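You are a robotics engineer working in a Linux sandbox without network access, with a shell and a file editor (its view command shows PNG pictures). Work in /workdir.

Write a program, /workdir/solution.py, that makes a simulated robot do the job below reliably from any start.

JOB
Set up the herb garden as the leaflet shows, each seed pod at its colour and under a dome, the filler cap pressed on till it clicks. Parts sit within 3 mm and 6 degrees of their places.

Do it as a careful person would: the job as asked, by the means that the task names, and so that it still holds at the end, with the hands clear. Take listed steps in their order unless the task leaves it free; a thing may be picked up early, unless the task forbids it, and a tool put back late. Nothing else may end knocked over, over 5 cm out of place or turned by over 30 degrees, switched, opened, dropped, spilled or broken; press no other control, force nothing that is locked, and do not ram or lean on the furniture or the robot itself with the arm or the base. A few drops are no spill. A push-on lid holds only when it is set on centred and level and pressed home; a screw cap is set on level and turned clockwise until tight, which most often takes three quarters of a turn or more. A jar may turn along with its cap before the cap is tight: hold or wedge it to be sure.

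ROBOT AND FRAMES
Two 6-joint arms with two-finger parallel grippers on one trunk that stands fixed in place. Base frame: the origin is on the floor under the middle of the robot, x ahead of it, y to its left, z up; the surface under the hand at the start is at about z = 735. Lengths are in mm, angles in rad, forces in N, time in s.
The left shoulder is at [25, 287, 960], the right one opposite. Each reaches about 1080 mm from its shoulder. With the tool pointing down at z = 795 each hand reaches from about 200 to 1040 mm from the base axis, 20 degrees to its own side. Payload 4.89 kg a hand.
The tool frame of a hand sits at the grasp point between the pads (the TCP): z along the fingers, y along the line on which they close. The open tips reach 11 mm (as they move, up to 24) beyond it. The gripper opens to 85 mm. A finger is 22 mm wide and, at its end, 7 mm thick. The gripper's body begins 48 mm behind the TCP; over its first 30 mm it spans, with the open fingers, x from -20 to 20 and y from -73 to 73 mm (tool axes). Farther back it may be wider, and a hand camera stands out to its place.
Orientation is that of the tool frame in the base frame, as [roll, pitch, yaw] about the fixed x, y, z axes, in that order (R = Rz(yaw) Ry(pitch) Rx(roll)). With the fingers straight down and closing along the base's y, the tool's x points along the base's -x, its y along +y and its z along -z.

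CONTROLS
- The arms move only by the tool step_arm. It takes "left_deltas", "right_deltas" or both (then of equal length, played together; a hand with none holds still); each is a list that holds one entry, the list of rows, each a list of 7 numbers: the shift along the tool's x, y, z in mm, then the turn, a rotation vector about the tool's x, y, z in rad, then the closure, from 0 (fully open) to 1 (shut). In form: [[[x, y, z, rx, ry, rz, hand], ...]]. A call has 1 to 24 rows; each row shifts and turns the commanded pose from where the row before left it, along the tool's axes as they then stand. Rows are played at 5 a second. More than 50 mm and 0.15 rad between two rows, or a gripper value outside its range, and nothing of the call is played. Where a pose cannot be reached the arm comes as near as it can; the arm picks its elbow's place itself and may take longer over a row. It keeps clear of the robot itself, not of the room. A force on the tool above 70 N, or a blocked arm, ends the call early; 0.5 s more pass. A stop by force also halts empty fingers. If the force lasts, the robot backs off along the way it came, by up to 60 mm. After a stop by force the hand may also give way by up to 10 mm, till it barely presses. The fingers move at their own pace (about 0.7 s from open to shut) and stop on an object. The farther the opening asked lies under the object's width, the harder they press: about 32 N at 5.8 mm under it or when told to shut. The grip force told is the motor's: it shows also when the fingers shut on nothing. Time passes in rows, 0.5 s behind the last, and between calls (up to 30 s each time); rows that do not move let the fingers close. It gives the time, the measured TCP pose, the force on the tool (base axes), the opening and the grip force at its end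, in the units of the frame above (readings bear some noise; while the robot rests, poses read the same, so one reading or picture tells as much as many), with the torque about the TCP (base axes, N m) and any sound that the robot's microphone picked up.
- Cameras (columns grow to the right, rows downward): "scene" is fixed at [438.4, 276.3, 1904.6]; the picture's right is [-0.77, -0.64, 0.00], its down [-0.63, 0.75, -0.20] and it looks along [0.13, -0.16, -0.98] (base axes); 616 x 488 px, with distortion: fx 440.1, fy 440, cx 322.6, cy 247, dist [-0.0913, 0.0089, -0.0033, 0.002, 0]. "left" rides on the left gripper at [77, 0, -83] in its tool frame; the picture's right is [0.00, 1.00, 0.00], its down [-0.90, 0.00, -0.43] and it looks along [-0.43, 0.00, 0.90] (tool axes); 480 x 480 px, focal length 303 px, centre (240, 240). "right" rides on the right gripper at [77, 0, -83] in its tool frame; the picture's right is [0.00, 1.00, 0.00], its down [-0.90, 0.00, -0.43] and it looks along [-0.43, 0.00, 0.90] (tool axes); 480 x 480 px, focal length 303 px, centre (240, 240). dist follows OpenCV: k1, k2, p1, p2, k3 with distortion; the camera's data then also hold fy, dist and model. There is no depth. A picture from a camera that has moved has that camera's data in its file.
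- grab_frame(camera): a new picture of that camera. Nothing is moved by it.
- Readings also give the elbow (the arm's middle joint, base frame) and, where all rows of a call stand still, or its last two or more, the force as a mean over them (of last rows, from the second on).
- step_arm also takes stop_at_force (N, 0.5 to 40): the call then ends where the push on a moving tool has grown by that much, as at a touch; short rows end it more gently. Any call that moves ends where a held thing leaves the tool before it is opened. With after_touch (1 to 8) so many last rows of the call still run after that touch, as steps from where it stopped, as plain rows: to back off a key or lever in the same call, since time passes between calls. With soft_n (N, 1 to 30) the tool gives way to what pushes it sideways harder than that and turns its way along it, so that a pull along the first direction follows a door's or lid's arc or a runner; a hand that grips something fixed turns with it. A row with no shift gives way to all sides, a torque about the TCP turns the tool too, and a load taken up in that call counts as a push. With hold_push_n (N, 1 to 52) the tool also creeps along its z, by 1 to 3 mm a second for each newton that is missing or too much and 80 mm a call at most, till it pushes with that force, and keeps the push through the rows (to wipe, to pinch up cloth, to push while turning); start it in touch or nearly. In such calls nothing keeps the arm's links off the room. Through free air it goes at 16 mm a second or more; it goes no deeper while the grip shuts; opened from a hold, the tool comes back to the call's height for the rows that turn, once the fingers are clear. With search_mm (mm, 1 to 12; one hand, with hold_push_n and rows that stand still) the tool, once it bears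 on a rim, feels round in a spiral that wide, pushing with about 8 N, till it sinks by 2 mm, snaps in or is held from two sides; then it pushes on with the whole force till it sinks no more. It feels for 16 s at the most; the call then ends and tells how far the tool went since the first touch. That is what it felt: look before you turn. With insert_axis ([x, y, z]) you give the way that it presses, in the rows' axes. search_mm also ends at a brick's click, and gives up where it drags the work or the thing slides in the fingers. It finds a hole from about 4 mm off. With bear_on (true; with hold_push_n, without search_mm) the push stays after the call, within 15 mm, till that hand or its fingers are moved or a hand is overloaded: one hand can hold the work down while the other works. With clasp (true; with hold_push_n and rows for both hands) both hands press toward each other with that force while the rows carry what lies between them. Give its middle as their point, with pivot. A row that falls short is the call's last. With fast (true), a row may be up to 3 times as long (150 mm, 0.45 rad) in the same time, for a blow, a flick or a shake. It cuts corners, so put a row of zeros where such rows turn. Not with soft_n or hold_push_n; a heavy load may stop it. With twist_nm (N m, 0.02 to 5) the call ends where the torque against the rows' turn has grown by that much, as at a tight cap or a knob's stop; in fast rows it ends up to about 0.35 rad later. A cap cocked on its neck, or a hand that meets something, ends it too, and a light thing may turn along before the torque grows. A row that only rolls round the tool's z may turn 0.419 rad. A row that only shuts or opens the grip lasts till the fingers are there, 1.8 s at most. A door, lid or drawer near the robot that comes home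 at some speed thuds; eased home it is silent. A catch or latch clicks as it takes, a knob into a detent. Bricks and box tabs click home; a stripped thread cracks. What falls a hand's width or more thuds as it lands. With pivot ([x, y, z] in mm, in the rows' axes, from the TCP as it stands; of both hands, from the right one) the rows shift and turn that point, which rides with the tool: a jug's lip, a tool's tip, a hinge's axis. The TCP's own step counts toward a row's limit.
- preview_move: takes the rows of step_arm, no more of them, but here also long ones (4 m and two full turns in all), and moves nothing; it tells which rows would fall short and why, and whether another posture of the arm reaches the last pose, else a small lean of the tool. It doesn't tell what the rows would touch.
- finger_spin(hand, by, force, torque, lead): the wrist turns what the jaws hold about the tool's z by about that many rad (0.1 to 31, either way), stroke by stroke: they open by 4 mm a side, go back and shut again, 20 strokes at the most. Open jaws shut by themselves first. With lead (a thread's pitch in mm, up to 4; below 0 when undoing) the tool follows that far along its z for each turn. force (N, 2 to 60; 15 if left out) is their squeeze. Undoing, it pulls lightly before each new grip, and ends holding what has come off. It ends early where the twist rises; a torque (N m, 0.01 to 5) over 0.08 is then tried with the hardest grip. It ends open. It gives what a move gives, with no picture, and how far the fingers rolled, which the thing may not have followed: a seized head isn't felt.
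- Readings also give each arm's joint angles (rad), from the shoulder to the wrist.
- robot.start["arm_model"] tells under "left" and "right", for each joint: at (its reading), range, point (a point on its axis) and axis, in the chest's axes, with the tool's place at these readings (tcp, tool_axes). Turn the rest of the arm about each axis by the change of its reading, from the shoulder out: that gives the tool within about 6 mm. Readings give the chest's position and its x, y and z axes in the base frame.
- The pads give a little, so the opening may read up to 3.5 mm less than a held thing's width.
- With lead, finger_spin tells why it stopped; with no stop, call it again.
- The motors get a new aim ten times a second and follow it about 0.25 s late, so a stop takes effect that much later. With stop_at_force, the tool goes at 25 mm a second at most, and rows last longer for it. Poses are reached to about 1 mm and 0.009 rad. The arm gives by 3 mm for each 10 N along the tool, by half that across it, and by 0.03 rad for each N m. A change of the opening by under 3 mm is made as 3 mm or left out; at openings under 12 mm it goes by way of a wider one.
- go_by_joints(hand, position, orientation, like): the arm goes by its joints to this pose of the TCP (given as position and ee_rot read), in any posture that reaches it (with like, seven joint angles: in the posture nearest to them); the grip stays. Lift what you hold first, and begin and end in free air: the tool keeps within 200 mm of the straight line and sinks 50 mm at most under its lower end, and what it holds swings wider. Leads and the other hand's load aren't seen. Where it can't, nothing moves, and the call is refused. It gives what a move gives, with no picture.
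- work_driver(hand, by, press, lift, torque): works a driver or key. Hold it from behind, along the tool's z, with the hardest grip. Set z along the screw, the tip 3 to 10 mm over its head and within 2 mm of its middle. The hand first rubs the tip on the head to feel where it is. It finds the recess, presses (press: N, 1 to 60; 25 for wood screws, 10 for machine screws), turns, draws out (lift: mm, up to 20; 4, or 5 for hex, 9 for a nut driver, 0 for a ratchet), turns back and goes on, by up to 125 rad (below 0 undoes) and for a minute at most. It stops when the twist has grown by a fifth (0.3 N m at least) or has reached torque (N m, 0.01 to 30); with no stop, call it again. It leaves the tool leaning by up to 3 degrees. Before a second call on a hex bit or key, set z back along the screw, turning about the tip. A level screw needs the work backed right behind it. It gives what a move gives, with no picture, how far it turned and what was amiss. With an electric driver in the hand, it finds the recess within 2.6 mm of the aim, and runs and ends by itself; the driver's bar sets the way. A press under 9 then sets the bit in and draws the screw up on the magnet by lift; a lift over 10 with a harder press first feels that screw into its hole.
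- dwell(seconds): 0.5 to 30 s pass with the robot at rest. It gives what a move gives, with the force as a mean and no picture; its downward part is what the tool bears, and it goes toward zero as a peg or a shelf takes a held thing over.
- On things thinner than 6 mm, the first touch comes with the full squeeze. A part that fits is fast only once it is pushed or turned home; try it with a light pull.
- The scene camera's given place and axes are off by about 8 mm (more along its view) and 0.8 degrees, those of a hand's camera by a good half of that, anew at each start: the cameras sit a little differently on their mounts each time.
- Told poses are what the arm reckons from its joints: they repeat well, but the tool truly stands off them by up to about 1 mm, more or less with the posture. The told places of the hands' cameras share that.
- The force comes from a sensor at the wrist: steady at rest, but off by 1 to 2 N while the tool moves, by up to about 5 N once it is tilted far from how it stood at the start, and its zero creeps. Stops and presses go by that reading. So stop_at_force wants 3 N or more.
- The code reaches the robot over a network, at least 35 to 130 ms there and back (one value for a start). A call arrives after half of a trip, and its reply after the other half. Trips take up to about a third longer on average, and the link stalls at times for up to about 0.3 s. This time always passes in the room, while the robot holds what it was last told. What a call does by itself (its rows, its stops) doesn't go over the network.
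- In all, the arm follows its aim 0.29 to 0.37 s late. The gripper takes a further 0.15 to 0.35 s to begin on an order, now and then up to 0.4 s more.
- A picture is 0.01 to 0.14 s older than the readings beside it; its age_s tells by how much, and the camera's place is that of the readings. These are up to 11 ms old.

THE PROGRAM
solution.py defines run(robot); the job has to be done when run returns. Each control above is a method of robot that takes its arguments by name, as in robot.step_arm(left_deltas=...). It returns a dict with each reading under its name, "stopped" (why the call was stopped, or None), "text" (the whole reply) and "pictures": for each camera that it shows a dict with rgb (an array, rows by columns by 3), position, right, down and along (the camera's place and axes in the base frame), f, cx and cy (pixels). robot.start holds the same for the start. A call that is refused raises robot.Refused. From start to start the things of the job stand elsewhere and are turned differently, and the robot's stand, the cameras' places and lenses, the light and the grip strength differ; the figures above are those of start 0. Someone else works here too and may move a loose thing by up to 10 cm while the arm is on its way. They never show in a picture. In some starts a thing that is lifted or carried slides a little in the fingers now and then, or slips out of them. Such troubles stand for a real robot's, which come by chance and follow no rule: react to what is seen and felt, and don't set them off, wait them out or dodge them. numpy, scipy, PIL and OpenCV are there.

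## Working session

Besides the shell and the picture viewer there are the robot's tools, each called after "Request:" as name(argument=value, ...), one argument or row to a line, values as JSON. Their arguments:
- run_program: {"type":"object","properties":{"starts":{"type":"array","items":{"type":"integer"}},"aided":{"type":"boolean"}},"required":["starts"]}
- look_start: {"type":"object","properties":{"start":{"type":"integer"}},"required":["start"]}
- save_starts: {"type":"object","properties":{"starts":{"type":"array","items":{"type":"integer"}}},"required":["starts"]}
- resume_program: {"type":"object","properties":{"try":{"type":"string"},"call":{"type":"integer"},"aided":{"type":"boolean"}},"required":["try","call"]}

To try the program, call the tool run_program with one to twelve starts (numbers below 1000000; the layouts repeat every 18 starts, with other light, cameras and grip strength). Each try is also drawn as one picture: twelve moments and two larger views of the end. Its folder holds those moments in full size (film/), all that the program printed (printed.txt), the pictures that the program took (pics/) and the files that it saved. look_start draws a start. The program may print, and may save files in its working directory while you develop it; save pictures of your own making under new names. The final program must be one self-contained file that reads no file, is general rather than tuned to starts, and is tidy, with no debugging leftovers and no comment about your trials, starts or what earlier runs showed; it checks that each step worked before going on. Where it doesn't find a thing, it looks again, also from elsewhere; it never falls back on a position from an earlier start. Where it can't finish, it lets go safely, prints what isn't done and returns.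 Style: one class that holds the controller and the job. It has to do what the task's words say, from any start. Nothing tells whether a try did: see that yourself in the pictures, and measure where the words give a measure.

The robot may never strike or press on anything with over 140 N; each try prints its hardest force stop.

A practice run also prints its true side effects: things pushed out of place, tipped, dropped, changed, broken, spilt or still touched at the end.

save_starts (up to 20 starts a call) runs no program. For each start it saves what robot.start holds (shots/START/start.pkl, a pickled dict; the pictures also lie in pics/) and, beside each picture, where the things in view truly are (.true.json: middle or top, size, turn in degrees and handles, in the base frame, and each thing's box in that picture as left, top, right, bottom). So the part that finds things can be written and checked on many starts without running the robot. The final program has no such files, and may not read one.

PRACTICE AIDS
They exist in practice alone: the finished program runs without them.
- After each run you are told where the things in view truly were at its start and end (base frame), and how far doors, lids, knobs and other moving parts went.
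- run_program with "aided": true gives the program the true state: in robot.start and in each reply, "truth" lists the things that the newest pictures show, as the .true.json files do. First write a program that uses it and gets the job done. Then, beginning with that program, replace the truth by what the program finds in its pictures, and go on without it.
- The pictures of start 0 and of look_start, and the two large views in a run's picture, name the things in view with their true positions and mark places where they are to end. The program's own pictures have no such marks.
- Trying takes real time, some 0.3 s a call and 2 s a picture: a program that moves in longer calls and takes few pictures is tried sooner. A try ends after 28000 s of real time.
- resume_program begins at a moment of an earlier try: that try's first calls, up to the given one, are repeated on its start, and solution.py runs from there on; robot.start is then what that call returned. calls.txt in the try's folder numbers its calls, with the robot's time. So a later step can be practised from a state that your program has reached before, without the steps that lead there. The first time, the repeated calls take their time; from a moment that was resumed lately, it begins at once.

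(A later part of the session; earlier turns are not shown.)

View /tmp/m.png

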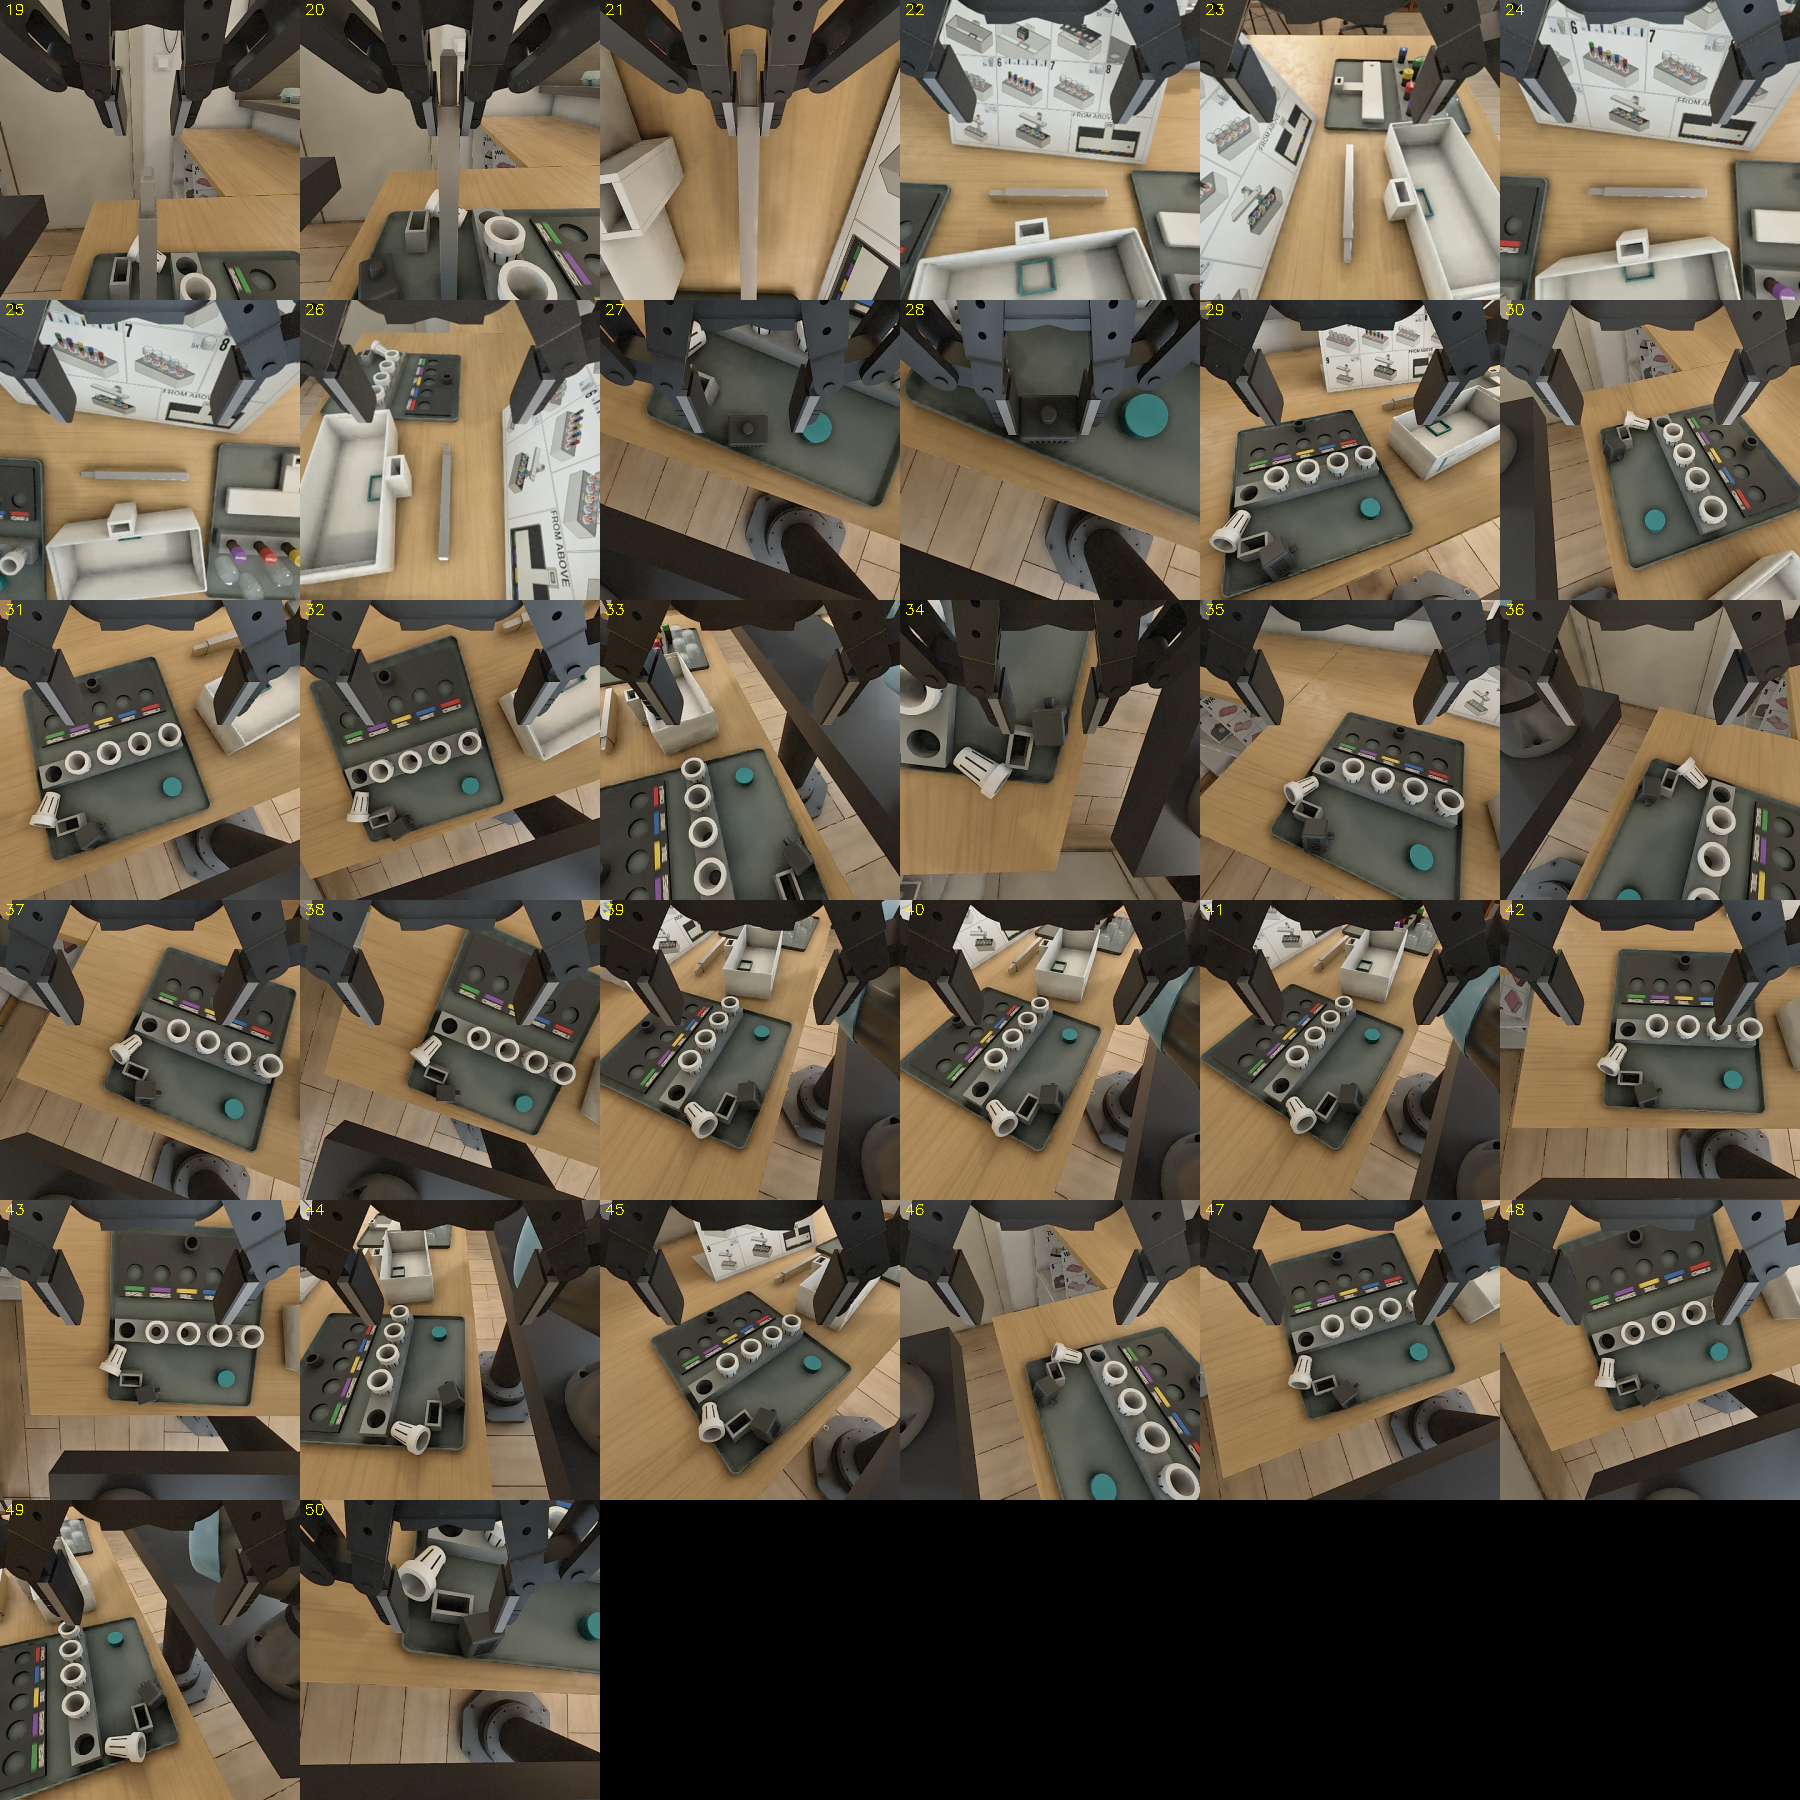

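```bash
cd /workdir; ls; cmp solution.py /tmp/solution_v9_final.py && echo same; wc solution.py; ls runs | tail -22; ls dev dev/src
```

```text
__pycache__
dev
pics
runs
shots
solution.py
start0
tr.py
same
 1745 11593 93344 solution.py
044_start53
045_start53
046_start79
046_start80
046_start81
046_start82
046_start83
046_start84
046_start85
046_start86
046_start87
046_start88
047_start89
047_start90
047_start91
047_start92
047_start93
047_start94
047_start95
047_start96
047_start97
047_start98
dev:
a.py
audit.py
b1.py
b2.py
b3.py
b4.py
b5.py
b6.py
b7.py
b8.py
ba.py
base.py
base2.py
build.py
cal004.pkl
ck.py
d69.py
debug.py
dims.py
dims2.py
dims3.py
dm.py
dm2.py
e.py
ed.py
ends.py
ev.sh
f1.py
f10.py
f11.py
f2.py
f3.py
f4.py
f5.py
f6.py
f7.py
f8.py
f9.py
fin.py
fr.py
geo.py
h1.py
hang.py
inv.py
lf.py
lg.sh
mc.py
mont.py
o1.py
o2.py
off.py
q.py
refine.py
rv.py
s1.py
s2.py
s3.py
s4.py
seq.py
src
sv.py
t1.py
t2.py
t3.py
t3b.py
t4.py
t5.py
t6.py
t7.py
t8.py
t9.py
tip.py
tip1.py
tk.py
tp.sh

dev/src:
00_head.py
10_geometry.py
20_robot.py
25_kit.py
30_vision.py
35_calib.py
40_move.py
50_see.py
60_plan.py
70_handle.py
```

```bash
cd /workdir/dev; cat fin.py; cat fr.py; cat seq.py; cat ends.py
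```

```text
from fr import *
for name in sys.argv[1:]:
    R=Final(name); n=len(R.files); V=[R.view(i) for i in range(n-3,n)]; S=[R.view(i) for i in range(16)]
    G=Gardener(Record(start=ST)); c=sum(darkest_patch([v for v in S if v.hand==h][:2],(330,sg*320-230),(950,sg*320+230),735) for h,sg in HANDS.items())/2
    G.find(TANK,c,150,S)
    for s,t in zip(G.steps,G.things[4:]): s.part=t; t.pose=G.seat(s)
    G.register(V,18,[s.part for s in G.steps[-2:]]); out=[]
    for s in G.steps[-2:]:
        seat=G.seat(s); k=s.kind
        p,sc,ct=best_fit(k,[seat]+[frame(d)@seat for d in np.vstack([3*np.eye(3),-3*np.eye(3)])],V,G.opaque(s.part),ANY_WAY if k is HOOD else ANY_WAY[:,[0,1,3,4,5]])
        L=inv(seat)@p; out.append(f'{k.name} d={(apply(L,k.middle)-k.middle).round(1)} yaw {yaw_of(L):.1f} tilt {tilt_of(p):.1f} ({sc:.2f})')
    print(name,n,*out,flush=True)
    whole=G.assembly(G.garden()[:-2]); K=with_edges(whole,whole.edges.copy()); best=max(V,key=lambda v:sum(len(visible_edges(DOME,s.part.pose,v,G.opaque())[0]) for s in G.steps if s.kind is DOME))
    a=project(best,apply(G.tank.pose,whole.points)).clip(0,480); c=(a.min(0)+a.max(0))/2; s=480/((a.max(0)-a.min(0)).max()+10)
    im=cv2.warpAffine(gam(best.rgb),np.array([[s,0,240-s*c[0]],[0,s,240-s*c[1]]]),(480,480),flags=cv2.INTER_CUBIC)[::-1,::-1,::-1].copy(); cv2.putText(im,name[4:],(4,20),0,.7,(255,255,255),2); cv2.imwrite(f'/tmp/f_{name}.png',im)
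# replay of runs from their pics/ folder
from off import *
import off
ST=pickle.load(open('../shots/0/start.pkl','rb'))
class Final:
    def __init__(s,name):
        s.d=sorted(glob.glob(f'/workdir/runs/{name}'))[0]; s.name=os.path.basename(s.d)
        s.files=[f for f in sorted(glob.glob(s.d+'/pics/*.png'),key=lambda f:int(os.path.basename(f).split('_')[0])) if '/000_' not in f]
        s.mount=None; f=f'/tmp/fcal2_{s.name}.pkl'; s.N=14 if int(s.name[:3])<=32 else 16
        if not os.path.exists(f):
            V=[s.view(n) for n in range(s.N)]
            pickle.dump({h:calibrate([v for v in V if v.hand==h]) for h in HANDS},open(f,'wb'))
        C=pickle.load(open(f,'rb')); s.mount=C
    def view(s,n,width=85):
        f=s.files[n]; v=view_of(dict(json.load(open(f[:-3]+'json')),rgb=cv2.imread(f)[...,::-1]),width); v.hand=f.split('_')[-1][:-4]; v.n=n
        if s.mount: v.pose=v.told@s.mount[v.hand]
        v.tool=v.told@inv(CAMERA); return v
    def raw(s,n): return gam(cv2.imread(s.files[n])[::-1,::-1,::-1])
    def survey(s):
        G=Gardener(Record(start=ST)); V=[s.view(n) for n in range(s.N)]
        G.take_stock(V,{h:darkest_patch([v for v in V if v.hand==h][:2],(330,sg*320-230),(950,sg*320+230),735) for h,sg in HANDS.items()})
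        return G,V
if __name__=='__main__':
    VERB[0]=1; R=Final(sys.argv[1]); G,V=R.survey()
from fr import *
for d in sorted(glob.glob('/workdir/runs/'+sys.argv[1]+'*')):
    R=Final(os.path.basename(d)); s=''
    for f in R.files[16:]:
        j=json.load(open(f[:-3]+'json')); T=frame(j['position'],np.stack([j['right'],j['down'],j['along']],1))@inv(CAMERA)
        c=f.split('_')[-1][0]; s+=c.upper() if T[2,3]>985 else c
    import itertools; n=16; o=[]
    for k,g in itertools.groupby(s):
        m=len(list(g)); o.append(f'{k}{m}'+(f'@{n}' if k.isupper() and m>3 else '')); n+=m
    print(R.name[4:],*o)
import sys,glob,numpy as np,cv2
ims=[]
for d in sys.argv[2:]:
    im=cv2.imread(f'/workdir/runs/{d}/film.png')[600:1000,67:572]
    m=(im[...,0]>200)&(im[...,1]<90)&(im[...,2]>200); y=int(np.clip(np.nonzero(m)[0].mean()-115,0,170))
    c=cv2.resize(im[y:y+230],None,fx=1.8,fy=1.8,interpolation=cv2.INTER_CUBIC); cv2.putText(c,d[4:],(4,20),0,.7,(255,255,255),2); ims.append(c)
if len(ims)%2: ims.append(0*ims[0])
cv2.imwrite(sys.argv[1],np.vstack([np.hstack(ims[i:i+2]) for i in range(0,len(ims),2)]))
```

```bash
cd /workdir/dev; ls ../runs | grep ^047 | grep -v 93 | timeout 560 xargs -P2 -n5 python fin.py; timeout 100 python seq.py 047
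```

```text
047_start89 145 lamp post d=[-0.6 -0.  -3. ] yaw -0.4 tilt 2.1 (0.76) lamp hood d=[-0.7 -1.8 -1.2] yaw -0.1 tilt 1.4 (0.64)
047_start95 138 lamp post d=[-2.3 -0.1  3. ] yaw 0.2 tilt 1.9 (0.74) lamp hood d=[-0.3 -1.9 -1.2] yaw 0.0 tilt 1.7 (0.64)
047_start90 147 lamp post d=[ 1.4  1.  -3. ] yaw -0.1 tilt 1.1 (0.68) lamp hood d=[ 0.4 -0.2 -1.1] yaw -0.0 tilt 1.4 (0.67)
047_start96 141 lamp post d=[-3.2  1.2  3. ] yaw -0.4 tilt 1.6 (0.69) lamp hood d=[-1.6 -0.9 -1.7] yaw -0.1 tilt 1.7 (0.64)
047_start91 145 lamp post d=[ 0.9 -0.7  3. ] yaw 0.3 tilt 1.1 (0.72) lamp hood d=[ 0.6 -1.6 -1.2] yaw -0.1 tilt 1.7 (0.63)
047_start97 145 lamp post d=[ 0.8 -1.   3. ] yaw -0.7 tilt 0.4 (0.65) lamp hood d=[ 0.4 -1.9 -1.7] yaw -0.4 tilt 1.9 (0.66)
047_start92 145 lamp post d=[-0.5 -1.2  0. ] yaw -0.6 tilt 1.8 (0.64) lamp hood d=[-1.5 -1.5 -2.3] yaw -0.1 tilt 0.8 (0.59)
047_start98 143 lamp post d=[-4.3  0.6  3. ] yaw -0.3 tilt 2.1 (0.66) lamp hood d=[-1.4 -1.1 -1.9] yaw -0.2 tilt 1.7 (0.64)
047_start94 176 lamp post d=[-0.8 -0.4  3. ] yaw -0.9 tilt 0.9 (0.71) lamp hood d=[-0.4 -1.5 -1.9] yaw -0.1 tilt 1.6 (0.65)
start89 L3 l4 L3 l4 L3 l5 L3 l10 L5@51 l13 R3 r24 R3 r23 L4@122 l1 L1 R1 L1 R1 L1 R1 L1 R3 r2 R1 r1 R4@141
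start90 L3 l5 L3 l4 L3 l5 L3 l21 R3 r25 R3 r23 L3 l3 R1 l1 R4@125 l1 R1 l1 R1 l1 R1 L1 R3 r2 R6@141
start91 R5@16 L3 l4 L3 l5 L3 l5 L3 l21 R3 r24 R3 r24 L4@122 l1 L1 R1 L1 R1 L1 R1 L1 R3 r2 R1 r1 R4@141
start92 L3 l5 L3 l4 L3 l6 L3 l23 R3 r26 R3 r24 L4@122 l1 L1 R1 L1 R1 L1 R1 L1 R3 r2 R6@139
start93 L4@16 l2 R5@22 l2 L5@29 l1 L15@35 l1
start94 L3 l3 L5@22 l2 L5@29 l4 L3 l3 L5@44 l5 L3 l5 L3 l19 R3 r3 R5@90 r4 R3 r26 R3 r24 L3 l3 R1 l1 R1 L1 R3 r2 R1 r1 R4@172
start95 L3 l5 L3 l5 L3 l4 L3 l24 R3 r23 R3 r24 L3 l2 L1 R1 L1 R3 r2 R6@132
start96 L3 l4 L3 l6 L3 l6 L3 l22 R3 r24 R3 r22 L4@118 l1 L1 R1 L1 R1 L1 R1 L1 R3 r2 R1 r1 R4@137
start97 L3 l5 L3 l5 L3 l5 L3 l24 R3 r25 R3 r24 L3 l2 L1 R1 L1 R1 L1 R1 L1 R3 r2 R6@139
start98 L3 l4 L3 l6 L3 l5 L3 l25 R3 r21 R3 r25 L4@120 l1 L1 R1 L1 R1 L1 R1 L1 R3 r2 R6@137
```

```bash
cd /workdir/dev; cat src/00_head.py src/25_kit.py
```

```text
"""Sets up the herb garden: pump, deck, filler cap, net pots, seed pods, domes, lamp post, lamp hood.

The hand cameras calibrate themselves on a survey of the table. Each part is found by fitting the edges
of its model to the pictures, taken by the grasp that leaves the most room at both ends of its way,
measured again in the fingers, lowered by touch and checked in its place.
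"""
from contextlib import suppress
from functools import lru_cache
from itertools import combinations

import cv2
import numpy as np
from numpy.linalg import inv, norm
from scipy.optimize import least_squares, linear_sum_assignment
from scipy.spatial import ConvexHull
from scipy.spatial.transform import Rotation

UP = np.array([0.0, 0.0, 1.0])
CIRCLE = np.array([(np.cos(a), np.sin(a)) for a in np.radians(np.arange(0, 360, 10))])
HANDS, OTHER = {'left': 1, 'right': -1}, {'left': 'right', 'right': 'left'}
NOTHING = np.zeros((0, 16))


class Record:
    """A bundle of named values."""

    def __init__(self, **values):
        self.__dict__.update(values)


class Mishap(Exception):
    """A step did not work; the message says how."""


def cost_of(option):
    return option.cost


# ---------------------------------------------------------------- the kit
# A part's origin lies in the middle of its underside, with z up as it is to sit.
HOLES = [(48 * i, -11.8) for i in range(-2, 3)]
STRIP = grid(np.arange(-14, 15, 2), (-41, -40, -39), [5.5])
TRAY_FLOOR, CAP_STROKE, SEATED_PROOF, PATIENCE = 4, 1.4, 0.35, 12
POD_TOP = np.array([(radius * c, radius * s, z) for radius, z in ((8.5, 60), (11.3, 53)) for c, s in CIRCLE])
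ALL_ROUND, ACROSS_Y, ACROSS_X = range(0, 360, 15), (0, 180), (90, 270)
STEEP, SLANTED = (0, -12, 12, -24, 24), (0, -12, 12, -24, 24, -36, 36, -45, 45)


def grasps(spot, width, azimuths, leans=STEEP, cost=0.0):
    """Ways to hold a part that is this wide, with the fingertips reaching down to the origin of the frame spot."""
    found = []
    for azimuth, lean in grid(azimuths, leans):
        aside = np.clip(lean / 7, -6, 6)
        tips = tool_down(UP * (11 - abs(aside)) * abs(np.sin(np.radians(lean))), azimuth, lean)
        found.append(Record(pose=spot @ tips @ frame((-aside, 0, -tip_reach(width))), width=width, cost=cost))
    return found


def side_grasps(height, width, depth, faces, cost=0.0):
    """Ways to hold a part from its side, with the fingertips reaching this far past its axis."""
    spots = [frame(UP * height) @ turn('z', face) @ turn('y', 90) @ frame(-UP * depth) for face in faces]
    return [grasp for spot in spots for grasp in grasps(spot, width, ACROSS_Y, SLANTED + (-54,), cost)]


def end_grasps(length, depth):
    """Ways to hold a lying round part between its two ends."""
    spots = [frame(UP * length / 2) @ turn('z', face) @ turn('y', 90) @ frame(-UP * depth) for face in ACROSS_Y]
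    return [grasp for spot in spots for grasp in grasps(spot, length, ACROSS_X, SLANTED, 2)]


def foot_grasps(height, width):
    """Ways to hold a round part that stands on its head, with the fingertips reaching this far past its foot."""
    return grasps(frame(UP * height) @ turn('y', 180), width, ALL_ROUND[::2], SLANTED, 2)


def part(name, pieces, period=360, holds=(), toppled=(), **traits):
    """A kind of thing.

    period: the turn in degrees after which it is the same again, 0 if it is round.
    toppled: the turns that lay it down. entry: how far it goes down into or over its seat.
    nests: how deep it may stand in a hole. shelves: the heights at which other things may lie on it.
    proof: the share of its edges that pictures have to show. black: whether it is darker than all round it.
    leeway, rise, slant: how far off its place its top may look, how much too high any corner, and how tilted.
    drop: how far above its seat it may be let go. squeeze: how far under its width the fingers are sent.
    spiral: how widely its seat is felt for.
    """
    usual = dict(entry=0, nests=0, shelves=(), proof=0.4, black=False, leeway=4, rise=12, slant=6, drop=4,
                 squeeze=9, spiral=4)
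    kind = shape(pieces, name=name, period=period, grasps=holds, **usual | traits)
    kind.large, kind.seated = kind.size.max() > 150, kind
    lying = [attitude @ frame(-kind.middle) for attitude in toppled]
    kind.lying = [raised(pose, -apply(pose, kind.points)[:, 2].min()) for pose in lying]
    return kind


def headings(kind, rests, step):
    """These ways to rest, each turned on the table in steps of so many degrees till it is the same again."""
    return [turn('z', yaw) @ rest for rest in rests
            for yaw in np.arange(0, 360 if 1 < tilt_of(rest) < 179 else kind.period or 1, step)]


def tray(rack_y, *fittings):
    rim = walls(0, 0, 282.4, 328.4, 0, 10.5, 5)[0], block(0, 0, 282.4, 328.4, 0, 10.5)[1]
    floor = [solid(0, 0, 274, 320, 0, TRAY_FLOOR)], []
    return part('tray', [rim, floor, block(0, rack_y, 256, 40, 4, 26), *fittings], shelves=(26,))


POST_STAND = [solid(-95, -115, 40, 24, 4, 33)], walls(-95, -115, 40, 24, 4, 33, 4.3)[1]
TRAYS = {'left': tray(-26, POST_STAND), 'right': tray(-30.5)}
BOARD = as_piece(shape([block(0, 1, 420, 2, 0, 303)]), frame(2 * UP) @ turn('x', -30))
LEAFLET = part('leaflet', [BOARD, block(0, 97, 420, 192, 0, 2)], proof=0.55)
TANK_FLOOR = [solid(0, 0, 255, 114.5, 0, 6)], block(0, 0, 255, 114.5, 0, 9)[1]
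TANK = part('tank', [walls(0, 0, 259, 118.6, 0, 76, 2.1), walls(0, 74.4, 41, 26.4, 0, 76, 5.2),
                     walls(0, 33.2, 47.4, 37.3, 9, 16.5, 2.7), TANK_FLOOR,
                     block(124.4, 0, 6, 114, 9, 70.3), block(-124.4, 0, 6, 114, 9, 70.3)], shelves=(9,))
PUMP = part('pump', [block(0, 0, 39.4, 29.7, 0, 33), lathe(0, 0, [(4.7, 33), (4.7, 43.5)])], 180,
            grasps(frame(UP * 20), 40, ACROSS_X, SLANTED) + grasps(frame(UP * 25), 40, ACROSS_X, cost=4)
            + grasps(frame(UP * 22), 30, ACROSS_Y, SLANTED) + grasps(frame(UP * 35), 9, ALL_ROUND, cost=25)
            + side_grasps(17, 40, 0, ACROSS_X, 4) + side_grasps(17, 30, -3, ACROSS_Y, 4),
            [turn('x', 90), turn('y', 90)], entry=8, proof=0.28, black=True)
DECK = part('deck', [block(0, 0, 250, 110, 0, 5), lathe(0, 37.2, [(13, 5), (13, 23.5)]), hole(0, 37.2, 8.8, 23.5),
                     *(hole(x, y, 15.8, 5) for x, y in HOLES),
                     *(([], outline(x, -39.8, 36.3, 7.6, 5.3, sort=MARK)) for x, _ in HOLES)], 360,
            grasps(frame((0, 37.2, 8)), 26, ACROSS_X) + grasps(frame((0, 37.2, 8)), 26, ALL_ROUND, cost=4), entry=5,
            shelves=(5.5,), proof=0.41, rise=3.7, drop=3)
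# In the tank the deck's dark outline cannot be told from the dark gap round it.
DECK.seated = with_edges(DECK, DECK.edges[(np.abs(DECK.edges[:, :2]) < (124, 54)).all(1)])
CAP = part('filler cap', [lathe(0, 0, [(16.5, 0), (16.5, 13.1)])], 0, grasps(frame(UP * 3), 33, ALL_ROUND),
           entry=10, proof=0.56)
POT = part('net pot', [lathe(0, 0, [(11.8, 0), (13.8, 20), (15.8, 39.9), (19.1, 39.9), (19.1, 52)]),
                       hole(0, 0, 13.3, 52)], 0,
           grasps(frame(UP * 42.5), 38, ALL_ROUND, SLANTED) + side_grasps(44, 38, 5, ACROSS_Y)
           + side_grasps(25, 29, 5, ACROSS_Y) + end_grasps(52, 6) + foot_grasps(24, 28),
           [turn('y', 80), turn('y', 180)], entry=40, nests=41, proof=0.48, leeway=6, slant=20, drop=8, squeeze=5.5)
POD = part('seed pod', [lathe(0, 0, [(7.5, 0), (9.4, 23), (11.2, 45.7), (11.3, 45.7), (11.3, 59.9)])], 0,
           grasps(frame(UP * 50), 22, ALL_ROUND, SLANTED) + side_grasps(48, 22, 5, ACROSS_Y) + end_grasps(60, 4),
           [turn('y', 85)], entry=46, nests=48, leeway=6, slant=20, drop=8, squeeze=3)
DOME = part('dome', [lathe(0, 0, [(20.9, 0), (20.7, 20), (20, 27), (18.3, 32), (12, 35), (5, 36)])], 0,
            grasps(frame(UP * 11), 43, ALL_ROUND) + side_grasps(17, 43, 7, ACROSS_Y) + end_grasps(36, -2)
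            + foot_grasps(22, 43), [turn('y', 90), turn('y', 180)], entry=12, clear=True, proof=0.36, leeway=9,
            slant=20, drop=6, squeeze=4.5)
# On a pot the dome's foot cannot be told from the pot's rim.
DOME.seated = with_edges(DOME, DOME.edges[DOME.edges[:, 2] > 13])
POST = part('lamp post', [block(0, 0, 30, 14, 0, 173), block(0, 0, 22, 9.5, 173, 198)], 180,
            grasps(frame(UP * 148), 14, ACROSS_Y, SLANTED) + grasps(frame(UP * 148), 30, ACROSS_X, SLANTED)
            + [grasp for height in (65, 95, 115, 135) for width, depth, faces, cost in
               ((30, 1, ACROSS_X, 18), (30, 5, ACROSS_X, 4), (30, 12, ACROSS_X, 2), (14, 9, ACROSS_Y, 2))
               for grasp in side_grasps(height, width, depth, faces, cost + 4 + abs(height - 95) / 20)],
            [turn('x', 90), turn('y', 90)], entry=57, nests=59, proof=0.44, leeway=7, drop=25, spiral=7)
HOOD = part('lamp hood', [walls(0, 0, 33, 21, 0, 28, 5.3), block(0, -87.2, 234, 49.2, 0, 13.3),
                          block(0, -36.5, 32.6, 52, 0, 12.6), hole(95.9, -87.2, 5.6, 13.3)], 360,
            grasps(frame((0, -44, 2)), 33, ACROSS_X, SLANTED), entry=25, shelves=(13,), proof=0.5, leeway=6)
STOCK = ((DECK, 'left'), (HOOD, 'right'), (POT, 'left'), (POD, 'right'), (CAP, 'left'), (DOME, 'right'),
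         (POST, 'left'), (PUMP, 'left'))


def leaflet_steps():
    """The steps in the leaflet's order: a kind of part, the step that it sits on, and where on that."""
    def step(kind, base, *offset):
        return Record(kind=kind, base=base, offset=frame(offset), part=None, hue=np.zeros(3), tries=0)

    deck, post = step(DECK, None, 0, 0, 70.3), step(POST, None, 0, 74.4, 19)
    pots = [step(POT, deck, *HOLES[index], -34.6) for index in (2, 1, 3, 0, 4)]
    return [step(PUMP, None, 0, 33, 9), deck, step(CAP, deck, 0, 37.2, 13.4), *pots,
            *(step(POD, pot, 0, 0, 4) for pot in pots), *(step(DOME, pot, 0, 0, 40) for pot in pots),
            post, step(HOOD, post, 0, 0, 173)]
```

```bash
cd /workdir/dev; cat src/50_see.py
```

```text
    # ------------------------------------------------------------ knowing where things are

    def located(self, *without):
        return [thing for thing in self.things if thing.pose is not None and thing not in without]

    def missing(self, kind=None):
        return [thing for thing in self.things if thing.pose is None and kind in (None, thing.kind)]

    def garden(self):
        """The tank and the parts that are in their places."""
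        return [self.tank, *(step.part for step in self.steps if step.part)]

    def loose(self, kind=None):
        """The parts that are not yet in their places."""
        garden = self.garden()
        return [thing for thing in self.things
                if thing.kind.grasps and thing not in garden and kind in (None, thing.kind)]

    def opaque(self, *without):
        return np.vstack([NOTHING, *(placed(thing.kind.solids, thing.pose)
                                     for thing in self.located(*without) if not thing.kind.clear)])

    def board(self):
        """The leaflet's board, with a margin round it."""
        return NOTHING if self.leaflet.pose is None else placed(grown(LEAFLET.solids[:1], 6), self.leaflet.pose)

    def seat(self, step):
        """Where the part of a step belongs."""
        base = step.base
        return (self.tank.pose if base is None else base.part.pose if base.part else self.seat(base)) @ step.offset

    def floor_under(self, point):
        trays = [tray.pose[2, 3] + TRAY_FLOOR for tray in self.trays.values() if tray.pose is not None
                 and (np.abs(apply(inv(tray.pose), point)[:2]) < tray.kind.size[:2] / 2).all()]
        return max(trays, default=self.table)

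    def lose(self, thing):
        log('   LOST', thing.kind.name, ps(thing.pose))  #D
        thing.pose, thing.sought_at = None, None

    def at_seat(self, kind, pose):
        return self.tank.pose is not None and tilt_of(pose) < 35 and any(
            norm(apply(pose, kind.middle) - apply(self.seat(step), kind.middle)) < 25
            for step in self.steps if step.kind is kind)

    def impossible(self, kind, pose, score):
        """Whether a finding would hang in the air, be inside something, or be a drawing on the leaflet."""
        def exposed(kind, pose):
            stout = kind is PUMP or kind is DOME
            points = np.vstack([kind.points, (kind.points + kind.middle) / 2]) if stout else kind.points
            return apply(pose, points[points[:, 2] >= kind.nests * (tilt_of(pose) < 15)])

        def inside(solids, points):
            return (distances(solids, points, 0) < -overlap).sum() > 1

        cores, points = kind.solids[:, :3], apply(pose, kind.points)
        overlap = 4.5 if score > kind.proof + 0.15 else 2.5
        # A dome has much the same outline as one that stands on its head a little lower.
        lowest = self.floor_under(pose[:3, 3]) - 2.5 if kind is DOME else self.table - 6
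        return (points[:, 2].min() < lowest or distances(self.room().solids, points, 7).min() > 6
                or kind is POST and distances(self.board(), points, 16).min() < 15
                or any(other.kind is kind and norm(apply(pose, cores) - apply(other.pose, cores), axis=1).min() < 15
                       for other in self.located())
                or any(inside(placed(kind.solids, pose), exposed(other.kind, other.pose))
                       or inside(placed(other.kind.solids, other.pose), exposed(kind, pose))
                       for other in self.located(*(self.garden() if self.at_seat(kind, pose) else ()))))

    # ------------------------------------------------------------ looking

    def snap(self, hand):
        picture = self.robot.grab_frame(camera=hand)['pictures'][hand]
        view = view_of(picture, self.width(hand))
        view.pose, view.tool = view.told @ self.mount[hand], view.told @ inv(CAMERA)
        keep_view(self, hand, view, picture)  #D
        self.aim[hand] = frame(view.tool[:3, 3], self.aim[hand][:3, :3])
        return view

    def look_at(self, hand, target, angles, distance):
        """Pictures of a spot from each (yaw, lean), taken from above anything that may stand there."""
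        hand, views = OTHER[hand] if self.load(hand) else hand, []
        self.take_turn(hand)
        self.opening[hand] = WIDE_OPEN
        leaflet_missed = self.leaflet.pose is None and self.leaflet.last_seen is not None
        lowest = self.table + 255 + 70 * leaflet_missed
        for yaw, lean in angles:
            self.travel(hand, viewpoint(hand, target, distance, yaw * HANDS[hand], lean, lowest), roughly=True)
            views.append(self.snap(hand))
        return views

    def evidence(self, kind, pose, views, others, wanted=1):
        """How well the views bear out that a thing has this pose; less if they show fewer edge samples than wanted."""
        near = views_on(kind, pose, views)
        score, count = match(kind, pose, near, others)
        score = (score + shift_scores(kind, pose, np.zeros((1, 3)), near)[0]) / 2 * min(count / wanted, 1)
        return score if len(near) > 1 and not too_bright(kind, pose, near, others) else 0

    def judge(self, kind, poses, views):
        """The poses refined, each with its evidence."""
        others = self.opaque()
        for pose in poses:
            near, upright = views_on(kind, pose, views), tilt_of(pose) < 0.01
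            pose = fit(kind, pose, near, others, UPRIGHT if upright else ANY_WAY)
            above = pose[2, 3] - self.floor_under(pose[:3, 3])
            if upright and kind.grasps and -10 < above < 5:
                pose = fit(kind, raised(pose, -above), near, others, SLIDING, (2, 1.5))
            # A bare pot with its pod has much the look of a dome.
            looks, weight = (kind.seated, 0.75) if kind is DOME and self.at_seat(kind, pose) else (kind, 1)
            yield Record(pose=pose, score=weight * self.evidence(looks, pose, views, others, 130), views=views)

    def candidates(self, kind, centre, radius, views):
        """Batches of likely poses for things of a kind: standing, lying, at their seats, on top of other things."""
        low, high = np.array(centre[:2]) - radius, np.array(centre[:2]) + radius
        floor, count = self.table + TRAY_FLOOR / 2, 3 if kind.size[0] > 200 else 20
        yield search(kind, [frame()], low, high, floor, views, count)
        if kind is POST:
            near = views_of(np.array([*centre[:2], floor]), views, 7)
            yield [pose for point, along in straight_lines(near, self.table, self.located(), self.opaque(), 10)
                   for pose in poses_along(kind, point, along, views_of(point, views, 5))]
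        elif kind.lying:
            yield search(kind, kind.lying, low, high, floor, views, count)
        if kind.grasps and self.tank.pose is not None:
            seats = [self.seat(step) for step in self.steps if step.kind is kind and not step.part]
            yield [perched(kind, seat, views) for seat in seats if norm(seat[:2, 3] - centre[:2]) < radius]
            for thing in self.located():
                for level in thing.kind.shelves if tilt_of(thing.pose) < 5 else ():
                    outline_points = apply(thing.pose, thing.kind.points)[:, :2]
                    first, last = np.maximum(low, outline_points.min(0)), np.minimum(high, outline_points.max(0))
                    for rests in ([frame()], kind.lying) if (first < last).all() else ():
                        yield search(kind, rests, first, last, thing.pose[2, 3] + level, views, 4) if rests else []

    def adopt(self, kind, findings, least):
        """Takes the best findings with at least this score for the missing things of a kind."""
        for found in sorted(findings, key=lambda found: -found.score):
            if found.score > least and self.missing(kind) and not self.impossible(kind, found.pose, found.score):
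                thing = self.missing(kind)[0]
                thing.pose, thing.margin = found.pose, found.score - kind.proof
                if thing.margin > 0.1:
                    thing.last_seen = middle_of(thing)
                log('   found', kind.name, ps(found.pose), round(found.score, 2))  #D
                if kind is POD:
                    thing.hue = unit(tint(apply(found.pose, POD_TOP), found.views, self.opaque()))

    def find(self, kind, centre, radius, views, weigh_all=False):
        """Looks in the views for the missing things of a kind; gives all the findings that it has weighed."""
        findings = []
        for poses in self.candidates(kind, centre, radius, views) if self.missing(kind) else ():
            findings += self.judge(kind, poses, views)
            self.adopt(kind, findings, np.inf if weigh_all else kind.proof + 0.05)
            if not self.missing(kind):
                break
        self.adopt(kind, findings, kind.proof)
        if self.missing(kind): log('   not found', kind.name, [(ps(f.pose), round(f.score, 2)) for f in sorted(findings, key=lambda f: -f.score) if not self.impossible(kind, f.pose, f.score)][:2])  #D
        return findings

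    def review(self, thing, views):
        """Follows a thing that has been nudged a little, and gives up a part that the views do not bear out."""
        kind, others, near = thing.kind, self.opaque(thing), np.arange(-12, 12.1, 0.8)
        turned = [nudged(thing.pose, np.r_[0, 0, 0, yaw * UP], middle_of(thing)) for yaw in np.radians(range(-3, 4))]
        pose = fit(kind, likeliest(kind, turned, grid(near, near, [0]), views), views, others, SLIDING, (2, 1.5))
        before, now = (self.evidence(kind, guess, views, others) for guess in (thing.pose, pose))
        log('   review', kind.name, round(before, 2), round(now, 2), (pose - thing.pose)[:2, 3].round(1))  #D
        if now > max(before + 0.08, kind.proof):
            thing.pose = pose
        elif kind.grasps and 0 != before < 0.6 * kind.proof:
            self.lose(thing)

    def look_for(self, thing, attempt):
        """Looks for a thing where it was last seen, round the kit and all over the table, from new sides each time.

        If it shows clearly nowhere, the best of the faint findings is taken for it.
        """
        angles, faint = np.array(ALL_SIDES) + (20 * (attempt % 3 - 1), 0), []
        places = [(thing.last_seen, 130)]
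        kit = [each.last_seen for each in (self.tank, *self.trays.values())]
        for centres in (kit, grid([620], (0, 350, -350), [0])):
            places += [(centre, 280) for centre in sorted(centres, key=lambda centre: norm(centre - thing.last_seen))]
        for centre, radius in places:
            target = np.array([*centre[:2], self.table + 30])
            views = self.look_at('left' if centre[1] > 0 else 'right', target, angles, 230 + 0.7 * radius)
            for other in self.located(*self.garden()):
                if norm(middle_of(other)[:2] - centre[:2]) < radius + 100 * other.kind.large:
                    self.review(other, views)
            kinds = dict.fromkeys(other.kind for other in self.missing())
            findings = {kind: self.find(kind, centre, radius, views, weigh_all=kind.clear) for kind in kinds}
            if thing.pose is not None:
                return
            faint += findings[thing.kind]
        self.adopt(thing.kind, faint, 0.8 * thing.kind.proof)
        if thing.pose is None:
            raise Mishap(f'the {thing.kind.name} is nowhere to be seen')

    def survey(self):
        """Pictures the trays, the tank and the leaflet, calibrates the cameras on them, and finds what they show."""
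        views, centres = [], {}
        for hand in HANDS:
            self.move(hand, raised(self.aim[hand], self.table + 415 - self.aim[hand][2, 3]))
        for hand, side in HANDS.items():
            self.take_turn(hand)
            own = []
            for x in (740, 420):
                self.travel(hand, tool_down((x, 250 * side, self.table + 415)))
                own.append(self.snap(hand))
            centres[hand] = darkest_patch(own, (330, 320 * side - 230), (950, 320 * side + 230), self.table)
            own += self.look_at(hand, centres[hand] + 15 * UP, ALL_SIDES, 370)
            own += self.look_at(hand, centres[hand] + (200, -300 * side, 70), [(-15, 15)], 480)
            self.mount[hand] = calibrate(own)
            for view in own:
                view.pose = view.told @ self.mount[hand]
            views += own
        self.take_stock(views, centres)

    def take_stock(self, views, centres):
        """Finds the trays, the tank, the leaflet behind it and the parts in the survey's views."""
        for hand, tray in self.trays.items():
            tray.last_seen = centres[hand]
            self.find(tray.kind, centres[hand], 70, views)
        self.tank.last_seen = sum(centres.values()) / 2
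        self.leaflet.last_seen = self.tank.last_seen + (200, 0, 0)
        for thing in (self.tank, self.leaflet):
            self.find(thing.kind, thing.last_seen, 150, views)
        findings = {}
        for kind, hand in STOCK:
            tray, large = self.trays[hand].pose, kind.size[0] > 200
            centre = centres[hand] if tray is None else apply(tray, (0, 91 * large, 0))
            for thing in self.missing(kind):
                thing.last_seen = centre
            findings[kind] = self.find(kind, centre, 70 if large else 240, views)
        # A part that shows only faintly, or lies partly out of sight, is left to a closer look of its own.
        for kind in findings:
            self.adopt(kind, findings[kind], 0.8 * kind.proof)
        for thing in self.located(self.tank, self.leaflet, *self.trays.values()):
            ends = apply(thing.pose, thing.kind.points[[0, -1]])
            if thing.margin < 0.05 or tilt_of(thing.pose) > 5 and any(len(views_of(end, views, 2)) < 2 for end in ends):
                thing.last_seen = middle_of(thing)
                self.lose(thing)

    # ------------------------------------------------------------ checking the garden

    def assembly(self, things):
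        """Those of these things that are not clear, as one shape in the tank's frame."""
        return shape([as_piece(thing.kind.seated, inv(self.tank.pose) @ thing.pose)
                      for thing in things if not thing.kind.clear], period=360)

    def side_view(self, holder):
        """A picture by the free hand, with its camera shifted so that it shows the garden where the other knows it."""
        view, tank = self.snap(OTHER[holder]), self.tank.pose
        view.fingers = np.vstack([view.fingers, placed(hand_shape(round(self.width(holder))).solids, self.aim[holder])])
        seen = fit(self.assembly(self.garden()), tank, [view], self.opaque(*self.garden()), ANY_WAY[:, :3] / 4)
        log('   side', view.n, (seen - tank)[:3, 3].round(1), np.array(match(self.assembly(self.garden()), seen, [view], self.opaque(*self.garden()))))  #D
        view.pose = tank @ inv(seen) @ view.pose
        return view

    def register(self, views, reach, unchecked=()):
        """Moves the garden to where the views show its checked parts, up to reach mm away; tells whether they do."""
        garden, tank = self.garden(), self.tank.pose
        checked = [thing for thing in garden if thing not in unchecked]
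        whole, others, starts = self.assembly(checked), self.opaque(*checked), [tank]
        if reach > 20:
            starts += search(whole, [frame()], tank[:2, 3] - reach, tank[:2, 3] + reach, self.table, views, 2)
        elif reach:
            near, turned = np.linspace(-reach, reach, 29), [tank @ turn('z', yaw) for yaw in range(-6, 7)]
            starts.append(likeliest(whole, turned, grid(near, near, [0]), views))
        pose, score, count = best_fit(whole, starts, views, others, UPRIGHT if reach else UPRIGHT / (8, 8, 30, 300))
        log(f'   register v{views[-1].n} {score:.2f}/{count} d={(pose[:3, 3] - tank[:3, 3]).round(1)} yaw {yaw_of(pose) - yaw_of(tank):.2f}')  #D
        for thing in garden if score > SEATED_PROOF and count > 25 else ():
            thing.pose = pose @ inv(tank) @ thing.pose
        return score > SEATED_PROOF or count < 250

    def in_place(self, step, pose):
        """Whether a part in this pose sits as the step wants it."""
        kind, off = step.kind, inv(self.seat(step)) @ pose
        top = kind.middle + UP * kind.size / 2
        yaw = (yaw_of(off) + 45) % kind.period - 45 if kind.period else 0
        return (norm(apply(off, top) - top) < kind.leeway and abs(yaw) < 6 and tilt_of(pose) < kind.slant
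                and (apply(off, kind.points) - kind.points)[:, 2].max() < kind.rise)

    def sits(self, step, views):
        """Measures a seated part again; tells whether it is in its place, as far as the views show it."""
        kind, seat, others = step.kind.seated, self.seat(step), self.opaque(step.part)
        starts = [seat, *(frame((*way, 0)) @ seat for way in 2.2 * CIRCLE[::9])]
        bare = kind.large and len(views) > 1 and not any(other.base is step and other.part for other in self.steps)
        how = (ANY_WAY, (4, 3, 2, 1.5)) if bare else (SLIDING / 5, (2, 2, 1.5))
        pose, score, count = best_fit(kind, starts, views, others, *how)
        shows = score > (0.55 if kind.black else 1) * SEATED_PROOF and not too_bright(kind, pose, views, others)
        fine = shows and self.in_place(step, pose)
        if kind is POD:
            fine &= tint(apply(pose, POD_TOP), views, others) @ step.hue > 0.22
        note_seat(self, step, pose, score, count, fine, views)  #D
        if fine and count > 60 and len(views) > 1:
            pose = raised(pose, seat[2, 3] - pose[2, 3])
            # What goes onto a small part follows its play only half way, so that the offsets do not add up.
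            step.part.pose = pose if kind.large else frame((pose - seat)[:3, 3] / 2) @ seat
        return fine or count < 20 + 10 * len(views)

    def inspect(self, hand, angles, steps):
        """Measures the garden from these sides; gives those of the steps whose parts are not in their places."""
        centre = apply(self.tank.pose, (0, 10, 60 + 45 * (self.loose(POST) == [])))
        views = self.look_at(hand, centre, angles, 270)
        if not self.register(views, 18, [step.part for step in steps if step.kind.large]):
            self.register(views, 130)
            raise Mishap('the tank is not where it was')
        for step in self.steps:
            if step.kind is POD and step.base.base.part and len(self.loose(POD)) == len(HOLES):
                strip = STRIP + (step.base.offset[0, 3], 0, 0)
                step.hue = unit(tint(apply(step.base.base.part.pose, strip), views, self.opaque()))
        return [step for step in self.steps if step.part and not self.sits(step, views) and step in steps]
```

```bash
cd /workdir/dev; python - <<'E'
import cv2,glob,numpy as np
ims=[cv2.imread(f) for f in sorted(glob.glob('/tmp/f_047_*.png'))]
cv2.imwrite('/tmp/m.png',np.vstack([np.hstack(ims[i:i+3]) for i in range(0,9,3)]))
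E
cat ../runs/047_start93/printed.txt; ls ../runs/047_start93
```

```text
Stopped: the fingers did not get hold of the pump. Not done: pump, deck, filler cap, net pot, net pot, net pot, net pot, net pot, seed pod, seed pod, seed pod, seed pod, seed pod, dome, dome, dome, dome, dome, lamp post, lamp hood
calls.txt
film
film.png
pics
printed.txt
solution.py
```

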